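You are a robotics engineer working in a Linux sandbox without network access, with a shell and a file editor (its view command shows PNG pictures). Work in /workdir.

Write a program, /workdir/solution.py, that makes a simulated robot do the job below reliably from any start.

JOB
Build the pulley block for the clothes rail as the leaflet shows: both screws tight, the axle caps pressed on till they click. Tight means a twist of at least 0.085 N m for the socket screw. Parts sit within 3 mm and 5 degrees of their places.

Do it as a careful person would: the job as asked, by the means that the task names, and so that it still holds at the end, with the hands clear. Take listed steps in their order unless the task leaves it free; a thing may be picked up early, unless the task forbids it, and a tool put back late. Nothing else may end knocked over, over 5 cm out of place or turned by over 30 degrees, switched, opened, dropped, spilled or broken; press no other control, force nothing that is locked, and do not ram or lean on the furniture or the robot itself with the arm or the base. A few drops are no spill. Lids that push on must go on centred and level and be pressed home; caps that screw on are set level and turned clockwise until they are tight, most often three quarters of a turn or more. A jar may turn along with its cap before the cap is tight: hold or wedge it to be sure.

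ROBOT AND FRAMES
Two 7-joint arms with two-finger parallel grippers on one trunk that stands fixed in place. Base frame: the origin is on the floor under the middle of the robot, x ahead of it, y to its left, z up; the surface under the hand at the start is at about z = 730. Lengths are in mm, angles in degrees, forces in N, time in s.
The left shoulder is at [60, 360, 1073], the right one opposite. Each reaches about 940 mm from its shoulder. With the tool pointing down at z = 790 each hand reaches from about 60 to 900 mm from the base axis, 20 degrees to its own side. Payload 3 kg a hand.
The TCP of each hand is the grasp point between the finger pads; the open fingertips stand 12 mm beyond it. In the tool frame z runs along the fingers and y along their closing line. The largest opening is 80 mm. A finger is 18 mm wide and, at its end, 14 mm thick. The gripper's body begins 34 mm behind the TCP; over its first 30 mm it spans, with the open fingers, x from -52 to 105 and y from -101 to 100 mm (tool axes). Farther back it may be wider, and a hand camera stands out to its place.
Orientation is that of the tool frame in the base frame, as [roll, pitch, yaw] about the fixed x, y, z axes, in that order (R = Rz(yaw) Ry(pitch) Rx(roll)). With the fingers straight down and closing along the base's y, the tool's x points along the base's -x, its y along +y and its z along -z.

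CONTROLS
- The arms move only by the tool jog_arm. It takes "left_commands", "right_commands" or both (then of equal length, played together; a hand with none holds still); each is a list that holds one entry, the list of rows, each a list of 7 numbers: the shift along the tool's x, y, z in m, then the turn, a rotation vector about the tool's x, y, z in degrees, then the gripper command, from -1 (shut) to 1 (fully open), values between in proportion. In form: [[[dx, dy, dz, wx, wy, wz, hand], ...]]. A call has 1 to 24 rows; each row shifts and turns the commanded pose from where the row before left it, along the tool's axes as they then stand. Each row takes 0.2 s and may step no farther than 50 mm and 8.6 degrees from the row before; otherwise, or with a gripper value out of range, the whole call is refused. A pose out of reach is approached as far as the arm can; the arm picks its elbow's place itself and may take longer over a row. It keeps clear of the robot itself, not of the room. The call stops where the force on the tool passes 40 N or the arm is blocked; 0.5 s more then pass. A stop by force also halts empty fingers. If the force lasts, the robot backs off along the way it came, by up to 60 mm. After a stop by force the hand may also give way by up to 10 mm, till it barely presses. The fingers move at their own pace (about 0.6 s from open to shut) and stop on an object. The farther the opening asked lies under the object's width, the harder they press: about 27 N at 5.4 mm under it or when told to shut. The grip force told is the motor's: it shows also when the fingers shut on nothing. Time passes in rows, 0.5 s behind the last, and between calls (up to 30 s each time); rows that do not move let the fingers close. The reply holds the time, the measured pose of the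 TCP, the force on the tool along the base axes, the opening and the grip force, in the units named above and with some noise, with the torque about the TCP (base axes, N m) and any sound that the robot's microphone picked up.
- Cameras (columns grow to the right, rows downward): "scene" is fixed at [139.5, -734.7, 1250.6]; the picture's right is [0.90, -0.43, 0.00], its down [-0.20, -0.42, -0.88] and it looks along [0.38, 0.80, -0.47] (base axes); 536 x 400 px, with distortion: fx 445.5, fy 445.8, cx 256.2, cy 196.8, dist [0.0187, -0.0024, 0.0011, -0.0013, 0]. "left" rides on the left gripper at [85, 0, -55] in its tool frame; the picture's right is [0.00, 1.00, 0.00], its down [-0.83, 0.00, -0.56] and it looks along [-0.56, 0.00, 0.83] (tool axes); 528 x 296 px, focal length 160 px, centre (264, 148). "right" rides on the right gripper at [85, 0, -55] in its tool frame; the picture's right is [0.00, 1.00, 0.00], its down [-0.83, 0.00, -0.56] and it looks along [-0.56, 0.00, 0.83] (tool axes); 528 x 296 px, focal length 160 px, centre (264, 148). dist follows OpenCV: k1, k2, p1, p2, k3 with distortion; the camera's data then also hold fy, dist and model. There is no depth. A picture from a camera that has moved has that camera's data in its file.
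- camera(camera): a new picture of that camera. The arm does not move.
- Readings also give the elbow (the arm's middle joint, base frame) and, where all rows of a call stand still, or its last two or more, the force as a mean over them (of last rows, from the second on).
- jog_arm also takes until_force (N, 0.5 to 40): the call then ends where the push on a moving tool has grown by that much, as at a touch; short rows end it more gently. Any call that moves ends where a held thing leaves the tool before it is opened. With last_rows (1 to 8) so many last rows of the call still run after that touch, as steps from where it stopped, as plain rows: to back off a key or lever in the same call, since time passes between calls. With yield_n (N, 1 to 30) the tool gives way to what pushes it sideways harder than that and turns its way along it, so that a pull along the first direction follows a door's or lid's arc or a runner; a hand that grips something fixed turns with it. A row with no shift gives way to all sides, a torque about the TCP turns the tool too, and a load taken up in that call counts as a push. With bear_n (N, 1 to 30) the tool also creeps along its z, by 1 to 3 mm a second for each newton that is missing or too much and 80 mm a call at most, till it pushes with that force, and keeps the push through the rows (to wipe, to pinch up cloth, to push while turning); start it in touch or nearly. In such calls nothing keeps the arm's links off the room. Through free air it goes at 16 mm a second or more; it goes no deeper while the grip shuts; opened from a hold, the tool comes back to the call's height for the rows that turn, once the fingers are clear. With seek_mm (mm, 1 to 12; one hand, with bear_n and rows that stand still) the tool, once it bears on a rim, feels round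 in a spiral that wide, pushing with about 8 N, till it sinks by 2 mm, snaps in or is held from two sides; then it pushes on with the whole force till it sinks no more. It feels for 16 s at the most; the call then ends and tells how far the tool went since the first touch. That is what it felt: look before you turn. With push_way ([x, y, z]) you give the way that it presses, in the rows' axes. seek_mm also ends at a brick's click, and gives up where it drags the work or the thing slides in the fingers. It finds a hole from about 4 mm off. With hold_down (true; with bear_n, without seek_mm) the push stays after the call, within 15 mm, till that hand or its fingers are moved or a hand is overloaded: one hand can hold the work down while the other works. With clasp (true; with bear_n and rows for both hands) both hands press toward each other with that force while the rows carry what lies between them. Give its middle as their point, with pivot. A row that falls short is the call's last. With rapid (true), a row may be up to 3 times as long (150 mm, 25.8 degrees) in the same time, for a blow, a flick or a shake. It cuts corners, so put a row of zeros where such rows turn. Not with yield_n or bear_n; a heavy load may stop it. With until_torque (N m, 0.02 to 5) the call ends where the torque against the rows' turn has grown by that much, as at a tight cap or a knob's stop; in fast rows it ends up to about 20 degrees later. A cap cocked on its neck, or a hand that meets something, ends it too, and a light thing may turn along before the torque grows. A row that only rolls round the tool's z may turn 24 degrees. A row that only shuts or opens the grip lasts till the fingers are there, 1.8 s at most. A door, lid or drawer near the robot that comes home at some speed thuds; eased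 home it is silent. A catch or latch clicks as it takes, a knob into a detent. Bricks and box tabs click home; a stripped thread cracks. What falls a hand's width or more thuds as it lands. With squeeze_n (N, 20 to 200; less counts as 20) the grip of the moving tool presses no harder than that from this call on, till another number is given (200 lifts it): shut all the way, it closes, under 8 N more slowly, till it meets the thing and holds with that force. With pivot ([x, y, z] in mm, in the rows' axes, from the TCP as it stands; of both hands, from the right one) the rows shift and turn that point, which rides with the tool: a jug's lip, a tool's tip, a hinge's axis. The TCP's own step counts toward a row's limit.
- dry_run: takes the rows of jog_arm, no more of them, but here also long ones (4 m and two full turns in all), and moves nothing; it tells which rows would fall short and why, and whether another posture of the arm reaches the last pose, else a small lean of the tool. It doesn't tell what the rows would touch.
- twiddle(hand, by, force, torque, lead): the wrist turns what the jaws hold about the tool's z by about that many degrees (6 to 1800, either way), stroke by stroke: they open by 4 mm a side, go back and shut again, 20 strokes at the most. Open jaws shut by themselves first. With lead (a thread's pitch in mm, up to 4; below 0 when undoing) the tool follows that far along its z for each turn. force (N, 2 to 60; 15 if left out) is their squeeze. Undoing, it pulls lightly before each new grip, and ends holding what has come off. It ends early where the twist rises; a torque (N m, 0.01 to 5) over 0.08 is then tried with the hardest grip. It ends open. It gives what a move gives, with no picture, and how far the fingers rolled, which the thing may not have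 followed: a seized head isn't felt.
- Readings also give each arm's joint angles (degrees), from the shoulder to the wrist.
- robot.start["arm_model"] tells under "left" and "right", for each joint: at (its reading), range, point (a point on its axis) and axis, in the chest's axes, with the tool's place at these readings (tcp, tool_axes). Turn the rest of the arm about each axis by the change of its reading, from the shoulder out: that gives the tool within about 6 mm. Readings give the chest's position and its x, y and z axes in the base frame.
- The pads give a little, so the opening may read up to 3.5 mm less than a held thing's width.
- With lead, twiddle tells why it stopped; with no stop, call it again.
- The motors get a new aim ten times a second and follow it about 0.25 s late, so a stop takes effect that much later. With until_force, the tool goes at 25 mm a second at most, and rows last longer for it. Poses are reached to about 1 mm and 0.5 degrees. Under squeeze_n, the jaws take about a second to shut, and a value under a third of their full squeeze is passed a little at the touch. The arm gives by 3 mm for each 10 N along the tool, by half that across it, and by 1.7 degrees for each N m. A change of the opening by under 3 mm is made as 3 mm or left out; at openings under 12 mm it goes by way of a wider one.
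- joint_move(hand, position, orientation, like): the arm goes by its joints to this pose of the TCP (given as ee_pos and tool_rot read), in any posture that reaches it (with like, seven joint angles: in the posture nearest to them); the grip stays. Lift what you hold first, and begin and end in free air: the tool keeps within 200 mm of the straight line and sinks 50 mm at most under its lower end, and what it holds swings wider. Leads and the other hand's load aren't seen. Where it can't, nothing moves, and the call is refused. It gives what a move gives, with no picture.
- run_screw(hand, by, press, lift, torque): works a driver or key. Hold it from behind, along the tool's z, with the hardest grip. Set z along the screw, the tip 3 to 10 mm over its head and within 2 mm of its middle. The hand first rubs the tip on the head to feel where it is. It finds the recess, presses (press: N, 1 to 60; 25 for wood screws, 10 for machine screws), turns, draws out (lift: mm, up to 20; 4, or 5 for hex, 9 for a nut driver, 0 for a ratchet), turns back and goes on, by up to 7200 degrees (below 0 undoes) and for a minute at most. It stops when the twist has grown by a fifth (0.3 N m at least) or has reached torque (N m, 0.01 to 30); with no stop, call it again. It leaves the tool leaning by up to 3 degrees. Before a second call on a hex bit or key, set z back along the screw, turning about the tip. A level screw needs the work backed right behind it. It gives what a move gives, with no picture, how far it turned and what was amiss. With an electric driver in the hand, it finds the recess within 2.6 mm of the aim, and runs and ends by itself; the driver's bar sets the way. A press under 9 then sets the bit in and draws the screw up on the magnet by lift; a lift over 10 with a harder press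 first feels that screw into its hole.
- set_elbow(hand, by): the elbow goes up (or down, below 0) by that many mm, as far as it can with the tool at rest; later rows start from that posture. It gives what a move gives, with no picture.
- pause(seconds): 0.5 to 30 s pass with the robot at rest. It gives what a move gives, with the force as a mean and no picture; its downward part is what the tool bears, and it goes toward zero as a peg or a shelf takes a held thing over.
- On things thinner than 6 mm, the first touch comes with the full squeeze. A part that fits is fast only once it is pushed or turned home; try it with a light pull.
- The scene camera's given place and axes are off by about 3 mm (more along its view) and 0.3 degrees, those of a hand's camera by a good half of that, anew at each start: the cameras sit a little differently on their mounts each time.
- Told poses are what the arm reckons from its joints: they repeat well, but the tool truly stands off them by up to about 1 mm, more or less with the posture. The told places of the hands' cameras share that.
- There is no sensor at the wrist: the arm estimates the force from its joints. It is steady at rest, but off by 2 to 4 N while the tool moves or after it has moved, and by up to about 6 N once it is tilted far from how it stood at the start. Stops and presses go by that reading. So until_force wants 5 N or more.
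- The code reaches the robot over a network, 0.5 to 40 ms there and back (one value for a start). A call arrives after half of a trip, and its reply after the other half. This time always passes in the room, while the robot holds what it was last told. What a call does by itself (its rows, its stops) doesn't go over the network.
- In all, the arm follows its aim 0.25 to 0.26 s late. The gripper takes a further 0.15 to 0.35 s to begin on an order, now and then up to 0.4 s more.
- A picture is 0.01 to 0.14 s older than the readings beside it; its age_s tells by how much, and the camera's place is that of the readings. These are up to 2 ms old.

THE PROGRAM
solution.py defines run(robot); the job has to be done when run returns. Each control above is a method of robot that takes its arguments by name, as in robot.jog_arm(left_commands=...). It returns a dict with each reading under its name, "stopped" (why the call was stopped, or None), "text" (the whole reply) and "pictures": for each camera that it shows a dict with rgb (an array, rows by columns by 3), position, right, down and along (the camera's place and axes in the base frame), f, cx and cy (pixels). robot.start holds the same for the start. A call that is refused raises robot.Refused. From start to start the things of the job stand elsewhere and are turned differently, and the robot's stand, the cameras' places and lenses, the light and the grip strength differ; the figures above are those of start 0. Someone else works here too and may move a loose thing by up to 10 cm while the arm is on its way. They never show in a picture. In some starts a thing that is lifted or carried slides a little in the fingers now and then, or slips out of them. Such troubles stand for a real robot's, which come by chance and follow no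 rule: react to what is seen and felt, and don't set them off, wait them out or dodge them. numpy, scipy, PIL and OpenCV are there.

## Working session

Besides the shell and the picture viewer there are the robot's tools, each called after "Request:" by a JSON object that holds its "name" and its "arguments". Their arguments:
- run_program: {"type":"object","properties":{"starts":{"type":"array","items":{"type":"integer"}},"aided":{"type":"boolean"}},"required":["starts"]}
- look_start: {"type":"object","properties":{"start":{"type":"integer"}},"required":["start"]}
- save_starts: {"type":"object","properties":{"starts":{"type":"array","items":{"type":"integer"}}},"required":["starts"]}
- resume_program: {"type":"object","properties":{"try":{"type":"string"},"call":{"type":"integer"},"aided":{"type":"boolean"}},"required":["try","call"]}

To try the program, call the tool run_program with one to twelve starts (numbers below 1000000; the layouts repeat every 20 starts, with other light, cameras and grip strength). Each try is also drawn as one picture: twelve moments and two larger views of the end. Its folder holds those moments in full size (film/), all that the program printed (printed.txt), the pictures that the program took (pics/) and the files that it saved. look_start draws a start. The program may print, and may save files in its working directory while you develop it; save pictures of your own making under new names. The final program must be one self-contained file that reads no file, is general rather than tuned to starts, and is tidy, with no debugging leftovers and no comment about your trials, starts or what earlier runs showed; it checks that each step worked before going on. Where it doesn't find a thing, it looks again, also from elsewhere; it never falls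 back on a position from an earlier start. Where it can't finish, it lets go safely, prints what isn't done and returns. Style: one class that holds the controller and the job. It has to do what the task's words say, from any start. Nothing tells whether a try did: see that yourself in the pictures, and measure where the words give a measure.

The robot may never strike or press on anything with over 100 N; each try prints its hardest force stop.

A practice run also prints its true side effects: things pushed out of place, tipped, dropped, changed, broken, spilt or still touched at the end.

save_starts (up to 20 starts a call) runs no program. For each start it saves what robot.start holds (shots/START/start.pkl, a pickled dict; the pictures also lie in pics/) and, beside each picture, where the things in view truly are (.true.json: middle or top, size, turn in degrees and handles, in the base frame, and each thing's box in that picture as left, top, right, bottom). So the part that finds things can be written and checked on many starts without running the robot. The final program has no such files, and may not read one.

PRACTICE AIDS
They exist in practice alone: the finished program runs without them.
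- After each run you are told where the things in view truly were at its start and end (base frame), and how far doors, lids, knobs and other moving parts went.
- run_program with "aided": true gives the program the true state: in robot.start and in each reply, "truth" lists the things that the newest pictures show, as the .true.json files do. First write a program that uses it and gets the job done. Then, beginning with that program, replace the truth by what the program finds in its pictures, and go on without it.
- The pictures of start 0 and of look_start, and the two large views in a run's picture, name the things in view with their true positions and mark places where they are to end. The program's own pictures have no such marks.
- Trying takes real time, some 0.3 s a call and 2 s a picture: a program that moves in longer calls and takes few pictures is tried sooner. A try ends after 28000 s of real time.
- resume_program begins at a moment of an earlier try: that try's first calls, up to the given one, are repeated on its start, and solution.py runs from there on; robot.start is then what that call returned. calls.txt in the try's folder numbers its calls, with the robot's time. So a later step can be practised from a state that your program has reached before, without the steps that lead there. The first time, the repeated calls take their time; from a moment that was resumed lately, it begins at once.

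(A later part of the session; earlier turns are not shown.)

Request:
{"name": "run_program", "arguments": {"starts": [168,169,170,171,172,173,174,175,176,177,178,179], "aided": true}}

```text
start 168: the program ran to its end; ended at 752 s after 419 calls; force stops 0; side effects: none; picture: runs/026_start168/film.png
truly, at the start (base frame, mm): upper cheek middle [623.0, 1.0, 758.0], turned -90.0 degrees; axle middle [445.0, 165.0, 769.0], turned -90.0 degrees; flanged bush middle [504.0, 330.0, 739.0], turned -61.0 degrees; large sheave middle [561.0, 166.0, 749.0], turned 93.0 degrees; axle middle [500.0, 165.0, 769.0], turned -90.0 degrees; flanged bush middle [532.0, 287.0, 751.0], turned 174.0 degrees; small sheave middle [672.0, 279.0, 749.0], turned 75.0 degrees; hanging eye middle [414.0, -226.0, 753.0], turned 85.0 degrees; spacer middle [364.0, -263.0, 753.0], turned -33.0 degrees; axle cap middle [343.0, -91.0, 748.0], turned -169.0 degrees; socket screw middle [495.0, -165.0, 769.0], turned -90.0 degrees; axle cap middle [462.0, -97.0, 748.0], turned -3.0 degrees; socket screw middle [545.0, -165.0, 769.0], turned -90.0 degrees; hex screwdriver middle [590.0, -255.0, 815.0], turned -90.0 degrees; lower cheek middle [525.0, 1.0, 748.0], turned -90.0 degrees; pulley board middle [495.0, 0.0, 760.0], turned -90.0 degrees
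truly, at the end (base frame, mm): upper cheek middle [525.0, 1.0, 778.0], turned -91.0 degrees; axle middle [525.0, -26.0, 769.0], turned -91.0 degrees; flanged bush middle [524.0, -26.0, 763.0], turned -61.0 degrees; large sheave middle [525.0, 24.0, 763.0], turned 107.0 degrees; axle middle [525.0, 24.0, 769.0], turned -82.0 degrees; flanged bush middle [525.0, 24.0, 763.0], turned 162.0 degrees; small sheave middle [524.0, -26.0, 763.0], turned -1.0 degrees; hanging eye middle [526.0, 85.0, 761.0], turned -91.0 degrees; spacer middle [524.0, -66.0, 761.0], turned -34.0 degrees; axle cap middle [525.0, -26.0, 791.0], turned -171.0 degrees; socket screw middle [524.0, -66.0, 767.0], turned 83.0 degrees; axle cap middle [525.0, 24.0, 791.0], turned -4.0 degrees; socket screw middle [526.0, 70.0, 767.0], turned 81.0 degrees; hex screwdriver middle [590.0, -255.0, 815.0], turned -89.0 degrees
The pulley block is built.

start 169: the program ran to its end; ended at 833 s after 479 calls; force stops 0; side effects: none; picture: runs/026_start169/film.png
truly, at the start (base frame, mm): upper cheek middle [673.0, -99.0, 758.0], turned -90.0 degrees; axle middle [495.0, 65.0, 769.0], turned -90.0 degrees; flanged bush middle [405.0, 24.0, 751.0], turned -113.0 degrees; large sheave middle [637.0, 220.0, 737.0], turned -78.0 degrees; axle middle [550.0, 65.0, 769.0], turned -90.0 degrees; flanged bush middle [485.0, 24.0, 751.0], turned -46.0 degrees; small sheave middle [667.0, 145.0, 749.0], turned -3.0 degrees; hanging eye middle [484.0, -275.0, 753.0], turned 38.0 degrees; spacer middle [412.0, -311.0, 753.0], turned 46.0 degrees; axle cap middle [451.0, -426.0, 736.0], turned 18.0 degrees; socket screw middle [545.0, -265.0, 769.0], turned -90.0 degrees; axle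 cap middle [380.0, -142.0, 748.0], turned -10.0 degrees; socket screw middle [595.0, -265.0, 769.0], turned -90.0 degrees; hex screwdriver middle [640.0, -355.0, 815.0], turned -90.0 degrees; pulley leaflet middle [858.0, 20.0, 863.0], turned -87.0 degrees; lower cheek middle [575.0, -99.0, 748.0], turned -90.0 degrees
truly, at the end (base frame, mm): upper cheek middle [575.0, -99.0, 778.0], turned -90.0 degrees; axle middle [575.0, -126.0, 769.0], turned -91.0 degrees; flanged bush middle [575.0, -126.0, 763.0], turned -113.0 degrees; large sheave middle [575.0, -76.0, 763.0], turned -79.0 degrees; axle middle [575.0, -75.0, 769.0], turned -85.0 degrees; flanged bush middle [575.0, -75.0, 763.0], turned -48.0 degrees; small sheave middle [575.0, -126.0, 763.0], turned -19.0 degrees; hanging eye middle [576.0, -14.0, 761.0], turned -90.0 degrees; spacer middle [574.0, -166.0, 761.0], turned 59.0 degrees; axle cap middle [575.0, -75.0, 792.0], turned -109.0 degrees; socket screw middle [574.0, -166.0, 767.0], turned 71.0 degrees; axle cap middle [575.0, -126.0, 791.0], turned -9.0 degrees; socket screw middle [576.0, -30.0, 767.0], turned 95.0 degrees; hex screwdriver middle [641.0, -355.0, 815.0], turned -90.0 degrees
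Trying to fit the hanging eye: the hanging eye slipped from the fingers
The pulley block is built.

start 170: the program ran to its end; ended at 754 s after 424 calls; force stops 0; side effects: none; picture: runs/026_start170/film.png
truly, at the start (base frame, mm): upper cheek middle [723.0, -99.0, 758.0], turned -90.0 degrees; axle middle [545.0, 65.0, 769.0], turned -90.0 degrees; flanged bush middle [484.0, 70.0, 751.0], turned 48.0 degrees; large sheave middle [736.0, 140.0, 749.0], turned 104.0 degrees; axle middle [600.0, 65.0, 769.0], turned -90.0 degrees; flanged bush middle [484.0, 183.0, 751.0], turned -170.0 degrees; small sheave middle [650.0, 238.0, 737.0], turned 59.0 degrees; hanging eye middle [575.0, -223.0, 753.0], turned 14.0 degrees; spacer middle [538.0, -105.0, 753.0], turned 152.0 degrees; axle cap middle [556.0, -279.0, 748.0], turned 111.0 degrees; socket screw middle [595.0, -265.0, 769.0], turned -90.0 degrees; axle cap middle [618.0, -449.0, 736.0], turned -1.0 degrees; socket screw middle [645.0, -265.0, 769.0], turned -90.0 degrees; hex screwdriver middle [690.0, -355.0, 815.0], turned -90.0 degrees; pulley board middle [595.0, -100.0, 760.0], turned -90.0 degrees; lower cheek middle [625.0, -99.0, 748.0], turned -90.0 degrees
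truly, at the end (base frame, mm): upper cheek middle [625.0, -99.0, 778.0], turned -91.0 degrees; axle middle [625.0, -125.0, 769.0], turned -88.0 degrees; flanged bush middle [626.0, -75.0, 763.0], turned 48.0 degrees; large sheave middle [626.0, -75.0, 763.0], turned 58.0 degrees; axle middle [626.0, -75.0, 769.0], turned -90.0 degrees; flanged bush middle [625.0, -125.0, 763.0], turned -172.0 degrees; small sheave middle [625.0, -125.0, 763.0], turned 43.0 degrees; hanging eye middle [627.0, -14.0, 761.0], turned -91.0 degrees; spacer middle [624.0, -165.0, 761.0], turned 151.0 degrees; axle cap middle [625.0, -125.0, 791.0], turned 140.0 degrees; socket screw middle [624.0, -165.0, 767.0], turned 94.0 degrees; axle cap middle [626.0, -75.0, 791.0], turned -2.0 degrees; socket screw middle [626.0, -29.0, 767.0], turned 93.0 degrees; hex screwdriver middle [690.0, -352.0, 815.0], turned -90.0 degrees
The pulley block is built.

start 171: the program ran to its end; ended at 1000 s after 552 calls; force stops 0; side effects: none; picture: runs/026_start171/film.png
truly, at the start (base frame, mm): upper cheek middle [673.0, 1.0, 758.0], turned -90.0 degrees; axle middle [495.0, 165.0, 769.0], turned -90.0 degrees; flanged bush middle [390.0, 37.0, 751.0], turned -90.0 degrees; large sheave middle [641.0, 311.0, 744.0], turned -142.0 degrees; axle middle [550.0, 165.0, 769.0], turned -90.0 degrees; flanged bush middle [402.0, 160.0, 751.0], turned -24.0 degrees; small sheave middle [686.0, 226.0, 749.0], turned 158.0 degrees; hanging eye middle [497.0, -45.0, 753.0], turned -40.0 degrees; spacer middle [438.0, -273.0, 753.0], turned 135.0 degrees; axle cap middle [522.0, 45.0, 748.0], turned 129.0 degrees; socket screw middle [545.0, -165.0, 769.0], turned -90.0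 degrees; axle cap middle [455.0, -137.0, 748.0], turned -125.0 degrees; socket screw middle [595.0, -165.0, 769.0], turned -90.0 degrees; hex screwdriver middle [640.0, -255.0, 815.0], turned -90.0 degrees; lower cheek middle [575.0, 1.0, 748.0], turned -90.0 degrees; pulley board middle [545.0, 0.0, 760.0], turned -90.0 degrees
truly, at the end (base frame, mm): upper cheek middle [575.0, 2.0, 778.0], turned -91.0 degrees; large sheave middle [575.0, 25.0, 763.0], turned 133.0 degrees; hanging eye middle [576.0, 86.0, 761.0], turned -90.0 degrees; axle cap middle [575.0, -25.0, 791.0], turned 68.0 degrees; socket screw middle [574.0, -66.0, 767.0], turned 69.0 degrees; axle cap middle [575.0, 25.0, 791.0], turned -126.0 degrees; socket screw middle [576.0, 70.0, 767.0], turned 66.0 degrees; hex screwdriver middle [639.0, -257.0, 815.0], turned -90.0 degrees
Trying to fit the axle: the fingers closed to 0 mm on the axle
Trying to fit the axle: the hand finds no room at the axle
Trying to fit the axle: the hand finds no room at the axle
Trying to fit the axle: the hand finds no room at the axle
Trying to fit the hanging eye: the hanging eye slipped from the fingers
The pulley block is built.

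start 172: the program ran to its end; ended at 744 s after 421 calls; force stops 0; side effects: none; picture: runs/026_start172/film.png
truly, at the start (base frame, mm): upper cheek middle [623.0, -49.0, 758.0], turned -90.0 degrees; axle middle [445.0, 115.0, 769.0], turned -90.0 degrees; flanged bush middle [473.0, 252.0, 744.0], turned -38.0 degrees; large sheave middle [618.0, 82.0, 749.0], turned 177.0 degrees; axle middle [500.0, 115.0, 769.0], turned -90.0 degrees; flanged bush middle [368.0, -16.0, 751.0], turned -177.0 degrees; small sheave middle [607.0, 283.0, 737.0], turned -176.0 degrees; hanging eye middle [396.0, -173.0, 753.0], turned 113.0 degrees; spacer middle [322.0, -126.0, 753.0], turned -73.0 degrees; axle cap middle [355.0, -312.0, 748.0], turned 87.0 degrees; socket screw middle [495.0, -215.0, 769.0], turned -90.0 degrees; axle cap middle [370.0, -233.0, 748.0], turned 170.0 degrees; socket screw middle [545.0, -215.0, 769.0], turned -90.0 degrees; hex screwdriver middle [590.0, -305.0, 815.0], turned -90.0 degrees; pulley leaflet middle [833.0, 37.0, 863.0], turned -81.0 degrees; lower cheek middle [525.0, -49.0, 748.0], turned -90.0 degrees
truly, at the end (base frame, mm): upper cheek middle [526.0, -48.0, 778.0], turned -91.0 degrees; axle middle [525.0, -75.0, 769.0], turned -79.0 degrees; flanged bush middle [525.0, -75.0, 763.0], turned -120.0 degrees; large sheave middle [526.0, -25.0, 763.0], turned 162.0 degrees; axle middle [526.0, -25.0, 769.0], turned -91.0 degrees; flanged bush middle [526.0, -25.0, 763.0], turned -176.0 degrees; small sheave middle [525.0, -74.0, 763.0], turned 169.0 degrees; hanging eye middle [526.0, 37.0, 761.0], turned -91.0 degrees; spacer middle [524.0, -116.0, 761.0], turned -76.0 degrees; axle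 cap middle [525.0, -75.0, 791.0], turned 102.0 degrees; socket screw middle [524.0, -115.0, 767.0], turned 78.0 degrees; axle cap middle [526.0, -25.0, 791.0], turned 171.0 degrees; socket screw middle [526.0, 21.0, 767.0], turned 77.0 degrees; hex screwdriver middle [590.0, -305.0, 815.0], turned -90.0 degrees
The pulley block is built.

start 173: the program ran to its end; ended at 740 s after 421 calls; force stops 0; side effects: none; picture: runs/026_start173/film.png
truly, at the start (base frame, mm): upper cheek middle [573.0, 51.0, 758.0], turned -90.0 degrees; axle middle [395.0, 215.0, 769.0], turned -90.0 degrees; flanged bush middle [382.0, 153.0, 751.0], turned 158.0 degrees; large sheave middle [593.0, 336.0, 749.0], turned 65.0 degrees; axle middle [450.0, 215.0, 769.0], turned -90.0 degrees; flanged bush middle [439.0, 329.0, 751.0], turned 38.0 degrees; small sheave middle [562.0, 212.0, 749.0], turned -105.0 degrees; hanging eye middle [330.0, 312.0, 753.0], turned -20.0 degrees; spacer middle [323.0, -146.0, 753.0], turned 150.0 degrees; axle cap middle [457.0, -64.0, 748.0], turned -85.0 degrees; socket screw middle [445.0, -115.0, 769.0], turned -90.0 degrees; axle cap middle [491.0, -309.0, 736.0], turned 163.0 degrees; socket screw middle [495.0, -115.0, 769.0], turned -90.0 degrees; hex screwdriver middle [540.0, -205.0, 815.0], turned -90.0 degrees; pulley leaflet middle [769.0, 102.0, 863.0], turned -94.0 degrees; lower cheek middle [475.0, 51.0, 748.0], turned -90.0 degrees
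truly, at the end (base frame, mm): upper cheek middle [475.0, 53.0, 778.0], turned -91.0 degrees; axle middle [475.0, 25.0, 769.0], turned -101.0 degrees; large sheave middle [475.0, 75.0, 763.0], turned 18.0 degrees; axle middle [475.0, 75.0, 769.0], turned -93.0 degrees; hanging eye middle [476.0, 136.0, 761.0], turned -91.0 degrees; spacer middle [474.0, -16.0, 761.0], turned 146.0 degrees; axle cap middle [476.0, 75.0, 791.0], turned -71.0 degrees; socket screw middle [474.0, -16.0, 767.0], turned 90.0 degrees; axle cap middle [475.0, 25.0, 791.0], turned 177.0 degrees; socket screw middle [476.0, 120.0, 767.0], turned 76.0 degrees; hex screwdriver middle [540.0, -207.0, 815.0], turned -90.0 degrees
The pulley block is built.

start 174: the program ran to its end; ended at 725 s after 413 calls; force stops 0; side effects: none; picture: runs/026_start174/film.png
truly, at the start (base frame, mm): upper cheek middle [573.0, 1.0, 758.0], turned -90.0 degrees; axle middle [395.0, 165.0, 769.0], turned -90.0 degrees; flanged bush middle [366.0, 227.0, 751.0], turned -112.0 degrees; large sheave middle [554.0, 278.0, 749.0], turned -151.0 degrees; axle middle [450.0, 165.0, 769.0], turned -90.0 degrees; flanged bush middle [420.0, 118.0, 751.0], turned -33.0 degrees; small sheave middle [524.0, 162.0, 749.0], turned -175.0 degrees; hanging eye middle [335.0, 23.0, 753.0], turned -18.0 degrees; spacer middle [277.0, -87.0, 753.0], turned -175.0 degrees; axle cap middle [452.0, -338.0, 736.0], turned -138.0 degrees; socket screw middle [445.0, -165.0, 769.0], turned -90.0 degrees; axle cap middle [331.0, -204.0, 748.0], turned -107.0 degrees; socket screw middle [495.0, -165.0, 769.0], turned -90.0 degrees; hex screwdriver middle [540.0, -255.0, 815.0], turned -90.0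 degrees; pulley leaflet middle [768.0, 25.0, 863.0], turned -95.0 degrees; lower cheek middle [475.0, 1.0, 748.0], turned -90.0 degrees
truly, at the end (base frame, mm): upper cheek middle [475.0, 1.0, 778.0], turned -90.0 degrees; axle middle [475.0, -26.0, 769.0], turned -91.0 degrees; large sheave middle [475.0, 23.0, 763.0], turned -166.0 degrees; axle middle [475.0, 24.0, 769.0], turned -89.0 degrees; flanged bush middle [475.0, 24.0, 763.0], turned -32.0 degrees; small sheave middle [475.0, -27.0, 763.0], turned -176.0 degrees; hanging eye middle [476.0, 85.0, 761.0], turned -90.0 degrees; spacer middle [474.0, -67.0, 761.0], turned -176.0 degrees; axle cap middle [475.0, 24.0, 791.0], turned -123.0 degrees; socket screw middle [474.0, -66.0, 767.0], turned 74.0 degrees; axle cap middle [475.0, -26.0, 791.0], turned -108.0 degrees; socket screw middle [476.0, 70.0, 767.0], turned 72.0 degrees; hex screwdriver middle [541.0, -256.0, 815.0], turned -90.0 degrees
The pulley block is built.

start 175: the program ran to its end; ended at 742 s after 422 calls; force stops 0; side effects: none; picture: runs/026_start175/film.png
truly, at the start (base frame, mm): upper cheek middle [573.0, -49.0, 758.0], turned -90.0 degrees; axle middle [395.0, 115.0, 769.0], turned -90.0 degrees; flanged bush middle [356.0, 161.0, 751.0], turned 21.0 degrees; large sheave middle [603.0, 211.0, 749.0], turned 167.0 degrees; axle middle [450.0, 115.0, 769.0], turned -90.0 degrees; flanged bush middle [302.0, 128.0, 751.0], turned 160.0 degrees; small sheave middle [512.0, 136.0, 749.0], turned -179.0 degrees; hanging eye middle [455.0, 282.0, 741.0], turned 59.0 degrees; spacer middle [397.0, 24.0, 753.0], turned 46.0 degrees; axle cap middle [350.0, -170.0, 748.0], turned 127.0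 degrees; socket screw middle [445.0, -215.0, 769.0], turned -90.0 degrees; axle cap middle [355.0, -387.0, 736.0], turned -93.0 degrees; socket screw middle [495.0, -215.0, 769.0], turned -90.0 degrees; hex screwdriver middle [540.0, -305.0, 815.0], turned -90.0 degrees; pulley leaflet middle [786.0, -5.0, 863.0], turned -88.0 degrees; lower cheek middle [475.0, -49.0, 748.0], turned -90.0 degrees
truly, at the end (base frame, mm): upper cheek middle [476.0, -50.0, 778.0], turned -91.0 degrees; axle middle [475.0, -76.0, 769.0], turned -78.0 degrees; flanged bush middle [476.0, -27.0, 763.0], turned 24.0 degrees; large sheave middle [476.0, -27.0, 763.0], turned 140.0 degrees; axle middle [476.0, -27.0, 769.0], turned -79.0 degrees; flanged bush middle [475.0, -77.0, 763.0], turned 159.0 degrees; small sheave middle [475.0, -77.0, 763.0], turned 178.0 degrees; spacer middle [475.0, -117.0, 761.0], turned 50.0 degrees; axle cap middle [475.0, -77.0, 791.0], turned 127.0 degrees; socket screw middle [474.0, -116.0, 767.0], turned 81.0 degrees; axle cap middle [476.0, -27.0, 791.0], turned -79.0 degrees; socket screw middle [476.0, 20.0, 767.0], turned 81.0 degrees; hex screwdriver middle [540.0, -307.0, 815.0], turned -90.0 degrees
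The pulley block is built.

start 176: the program ran to its end; ended at 795 s after 443 calls; force stops 0; side effects: none; picture: runs/026_start176/film.png
truly, at the start (base frame, mm): upper cheek middle [573.0, -49.0, 758.0], turned -90.0 degrees; axle middle [395.0, 115.0, 769.0], turned -90.0 degrees; flanged bush middle [294.0, -57.0, 751.0], turned -65.0 degrees; large sheave middle [580.0, 257.0, 744.0], turned 126.0 degrees; axle middle [450.0, 115.0, 769.0], turned -90.0 degrees; flanged bush middle [331.0, 106.0, 751.0], turned -30.0 degrees; small sheave middle [565.0, 179.0, 749.0], turned -124.0 degrees; hanging eye middle [335.0, 181.0, 753.0], turned -5.0 degrees; spacer middle [435.0, 262.0, 740.0], turned -3.0 degrees; axle cap middle [372.0, -185.0, 748.0], turned -47.0 degrees; socket screw middle [445.0, -215.0, 769.0], turned -90.0 degrees; axle cap middle [393.0, -146.0, 748.0], turned -122.0 degrees; socket screw middle [495.0, -215.0, 769.0], turned -90.0 degrees; hex screwdriver middle [540.0, -305.0, 815.0], turned -90.0 degrees; pulley leaflet middle [776.0, -161.0, 863.0], turned -83.0 degrees; lower cheek middle [475.0, -49.0, 748.0], turned -90.0 degrees
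truly, at the end (base frame, mm): upper cheek middle [476.0, -49.0, 778.0], turned -91.0 degrees; axle middle [475.0, -76.0, 769.0], turned -89.0 degrees; flanged bush middle [476.0, -26.0, 763.0], turned -66.0 degrees; large sheave middle [476.0, -26.0, 763.0], turned -13.0 degrees; axle middle [476.0, -26.0, 769.0], turned -88.0 degrees; flanged bush middle [475.0, -76.0, 763.0], turned -30.0 degrees; small sheave middle [475.0, -76.0, 763.0], turned -125.0 degrees; spacer middle [475.0, -115.0, 761.0], turned -106.0 degrees; axle cap middle [476.0, -26.0, 791.0], turned -49.0 degrees; socket screw middle [474.0, -116.0, 767.0], turned 69.0 degrees; axle cap middle [475.0, -76.0, 791.0], turned -123.0 degrees; socket screw middle [476.0, 20.0, 767.0], turned 81.0 degrees; hex screwdriver middle [539.0, -304.0, 815.0], turned -90.0 degrees
The pulley block is built.

start 177: the program ran to its end; ended at 769 s after 438 calls; force stops 0; side effects: none; picture: runs/026_start177/film.png
truly, at the start (base frame, mm): upper cheek middle [573.0, -49.0, 758.0], turned -90.0 degrees; axle middle [395.0, 115.0, 769.0], turned -90.0 degrees; flanged bush middle [338.0, 37.0, 751.0], turned 24.0 degrees; large sheave middle [578.0, 256.0, 745.0], turned 159.0 degrees; axle middle [450.0, 115.0, 769.0], turned -90.0 degrees; flanged bush middle [473.0, 263.0, 739.0], turned -143.0 degrees; small sheave middle [580.0, -212.0, 749.0], turned 103.0 degrees; hanging eye middle [278.0, -13.0, 753.0], turned -91.0 degrees; spacer middle [425.0, -169.0, 753.0], turned 39.0 degrees; axle cap middle [333.0, -43.0, 748.0], turned -73.0 degrees; socket screw middle [445.0, -215.0, 769.0], turned -90.0 degrees; axle cap middle [336.0, -224.0, 748.0], turned -44.0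 degrees; socket screw middle [495.0, -215.0, 769.0], turned -90.0 degrees; hex screwdriver middle [540.0, -305.0, 815.0], turned -90.0 degrees; lower cheek middle [475.0, -49.0, 748.0], turned -90.0 degrees; pulley board middle [445.0, -50.0, 760.0], turned -90.0 degrees
truly, at the end (base frame, mm): upper cheek middle [475.0, -49.0, 778.0], turned -90.0 degrees; axle middle [475.0, -76.0, 769.0], turned -79.0 degrees; flanged bush middle [475.0, -26.0, 763.0], turned 24.0 degrees; large sheave middle [476.0, -27.0, 763.0], turned 47.0 degrees; axle middle [475.0, -26.0, 769.0], turned -90.0 degrees; flanged bush middle [475.0, -76.0, 763.0], turned -145.0 degrees; small sheave middle [475.0, -77.0, 763.0], turned 148.0 degrees; hanging eye middle [476.0, 35.0, 761.0], turned -90.0 degrees; spacer middle [474.0, -116.0, 761.0], turned 53.0 degrees; axle cap middle [475.0, -76.0, 791.0], turned -73.0 degrees; socket screw middle [474.0, -116.0, 767.0], turned 70.0 degrees; axle cap middle [475.0, -26.0, 791.0], turned -44.0 degrees; socket screw middle [476.0, 20.0, 767.0], turned 81.0 degrees; hex screwdriver middle [539.0, -303.0, 815.0], turned -90.0 degrees
The pulley block is built.

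start 178: the program ran to its end; ended at 882 s after 501 calls; force stops 1, the hardest at 40 N; side effects: none; picture: runs/026_start178/film.png
truly, at the start (base frame, mm): upper cheek middle [673.0, 51.0, 758.0], turned -90.0 degrees; axle middle [495.0, 215.0, 769.0], turned -90.0 degrees; flanged bush middle [529.0, 366.0, 739.0], turned 32.0 degrees; large sheave middle [714.0, 360.0, 744.0], turned -59.0 degrees; axle middle [550.0, 215.0, 769.0], turned -90.0 degrees; flanged bush middle [449.0, 365.0, 739.0], turned 1.0 degrees; small sheave middle [691.0, 260.0, 749.0], turned 72.0 degrees; hanging eye middle [419.0, 109.0, 753.0], turned 123.0 degrees; spacer middle [493.0, -276.0, 741.0], turned 0.0 degrees; axle cap middle [407.0, -19.0, 748.0], turned 29.0 degrees; socket screw middle [545.0, -115.0, 769.0], turned -90.0 degrees; axle cap middle [495.0, -148.0, 748.0], turned 61.0 degrees; socket screw middle [595.0, -115.0, 769.0], turned -90.0 degrees; hex screwdriver middle [640.0, -205.0, 815.0], turned -90.0 degrees; lower cheek middle [575.0, 51.0, 748.0], turned -90.0 degrees; pulley board middle [545.0, 50.0, 760.0], turned -90.0 degrees
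truly, at the end (base frame, mm): upper cheek middle [576.0, 51.0, 778.0], turned -90.0 degrees; axle middle [575.0, 24.0, 769.0], turned -81.0 degrees; large sheave middle [576.0, 74.0, 763.0], turned 132.0 degrees; axle middle [575.0, 74.0, 769.0], turned -91.0 degrees; small sheave middle [575.0, 24.0, 763.0], turned 27.0 degrees; hanging eye middle [576.0, 135.0, 761.0], turned -91.0 degrees; spacer middle [574.0, -17.0, 761.0], turned 17.0 degrees; axle cap middle [575.0, 24.0, 791.0], turned 40.0 degrees; socket screw middle [574.0, -16.0, 767.0], turned 73.0 degrees; axle cap middle [575.0, 74.0, 791.0], turned 61.0 degrees; socket screw middle [576.0, 120.0, 767.0], turned 58.0 degrees; hex screwdriver middle [640.0, -203.0, 815.0], turned -90.0 degrees
Trying to fit the axle: the axle slipped from the fingers
The pulley block is built.

start 179: the program ran to its end; ended at 931 s after 510 calls; force stops 0; side effects: none; picture: runs/026_start179/film.png
truly, at the start (base frame, mm): upper cheek middle [573.0, 51.0, 758.0], turned -90.0 degrees; axle middle [395.0, 215.0, 769.0], turned -90.0 degrees; flanged bush middle [481.0, 251.0, 751.0], turned 18.0 degrees; large sheave middle [562.0, 348.0, 747.0], turned 15.0 degrees; axle middle [450.0, 215.0, 769.0], turned -90.0 degrees; flanged bush middle [294.0, 84.0, 751.0], turned -95.0 degrees; small sheave middle [561.0, 193.0, 749.0], turned 144.0 degrees; hanging eye middle [321.0, 152.0, 753.0], turned 32.0 degrees; spacer middle [447.0, 176.0, 753.0], turned 166.0 degrees; axle cap middle [421.0, 67.0, 748.0], turned 48.0 degrees; socket screw middle [445.0, -115.0, 769.0], turned -90.0 degrees; axle cap middle [327.0, -188.0, 748.0], turned -112.0 degrees; socket screw middle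 [495.0, -115.0, 769.0], turned -90.0 degrees; hex screwdriver middle [540.0, -205.0, 815.0], turned -90.0 degrees; lower cheek middle [475.0, 51.0, 748.0], turned -90.0 degrees; pulley board middle [445.0, 50.0, 760.0], turned -90.0 degrees
truly, at the end (base frame, mm): upper cheek middle [476.0, 51.0, 778.0], turned -91.0 degrees; large sheave middle [476.0, 74.0, 763.0], turned -83.0 degrees; hanging eye middle [476.0, 135.0, 761.0], turned -91.0 degrees; spacer middle [474.0, -16.0, 761.0], turned 151.0 degrees; axle cap middle [475.0, 23.0, 791.0], turned -12.0 degrees; socket screw middle [474.0, -16.0, 767.0], turned 78.0 degrees; axle cap middle [476.0, 74.0, 791.0], turned -113.0 degrees; socket screw middle [476.0, 120.0, 767.0], turned 99.0 degrees; hex screwdriver middle [540.0, -207.0, 815.0], turned -90.0 degrees
Trying to fit the large sheave: the large sheave slipped from the fingers
Trying to tighten a screw: the driver missed the socket
The pulley block is built.
```

```bash
cd /workdir; ls dev; wc -l solution.py dev/p*.py
```

```text
base0.py
base1.py
build.py
cal.pkl
collect.py
core.py
devlog.py
dr.sh
e1.py
e10.py
e2.py
e3.py
e4.py
e5.py
e6.py
e7.py
e8.py
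e9.py
ed.py
hand_ov.py
held.py
ins.py
ld.py
lg.sh
mock.py
mont.py
p1.py
p1_old.py
p1_v1.py
p1_v2.py
p1_v3.py
p1_v4.py
p1_v5.py
p2.py
p2_v1.py
p2_v2.py
p2_v3.py
p2_v4.py
p2_v5.py
p_bench.py
p_hand.py
p_shapes.py
rp.py
shapes.py
shapes_old.py
smoke.py
t1.py
t_bench.py
t_bench2.py
t_cal.py
t_cal2.py
t_cap.py
t_col.py
t_col2.py
t_det.py
t_drv.py
t_drv2.py
t_drv3.py
t_empty.py
t_gap.py
t_head.py
t_head2.py
t_head3.py
t_head4.py
t_head5.py
t_held.py
t_held2.py
t_held3.py
t_held4.py
t_ins.py
t_lie.py
t_news.py
t_one.py
t_parts.py
t_plan.py
t_sight.py
t_stat.py
t_sup.py
t_tilt.py
t_tilt2.py
t_tip.py
t_trace.py
tv.py
vt.py
x_drill.py
x_inhand.py
x_rods.py
x_screw.py
x_state.py
  1475 solution.py
   450 dev/p1.py
   314 dev/p1_old.py
   360 dev/p1_v1.py
   392 dev/p1_v2.py
   409 dev/p1_v3.py
   444 dev/p1_v4.py
   444 dev/p1_v5.py
   721 dev/p2.py
   562 dev/p2_v1.py
   627 dev/p2_v2.py
   675 dev/p2_v3.py
   691 dev/p2_v4.py
   701 dev/p2_v5.py
    36 dev/p_bench.py
    72 dev/p_hand.py
    72 dev/p_shapes.py
  8445 total
```

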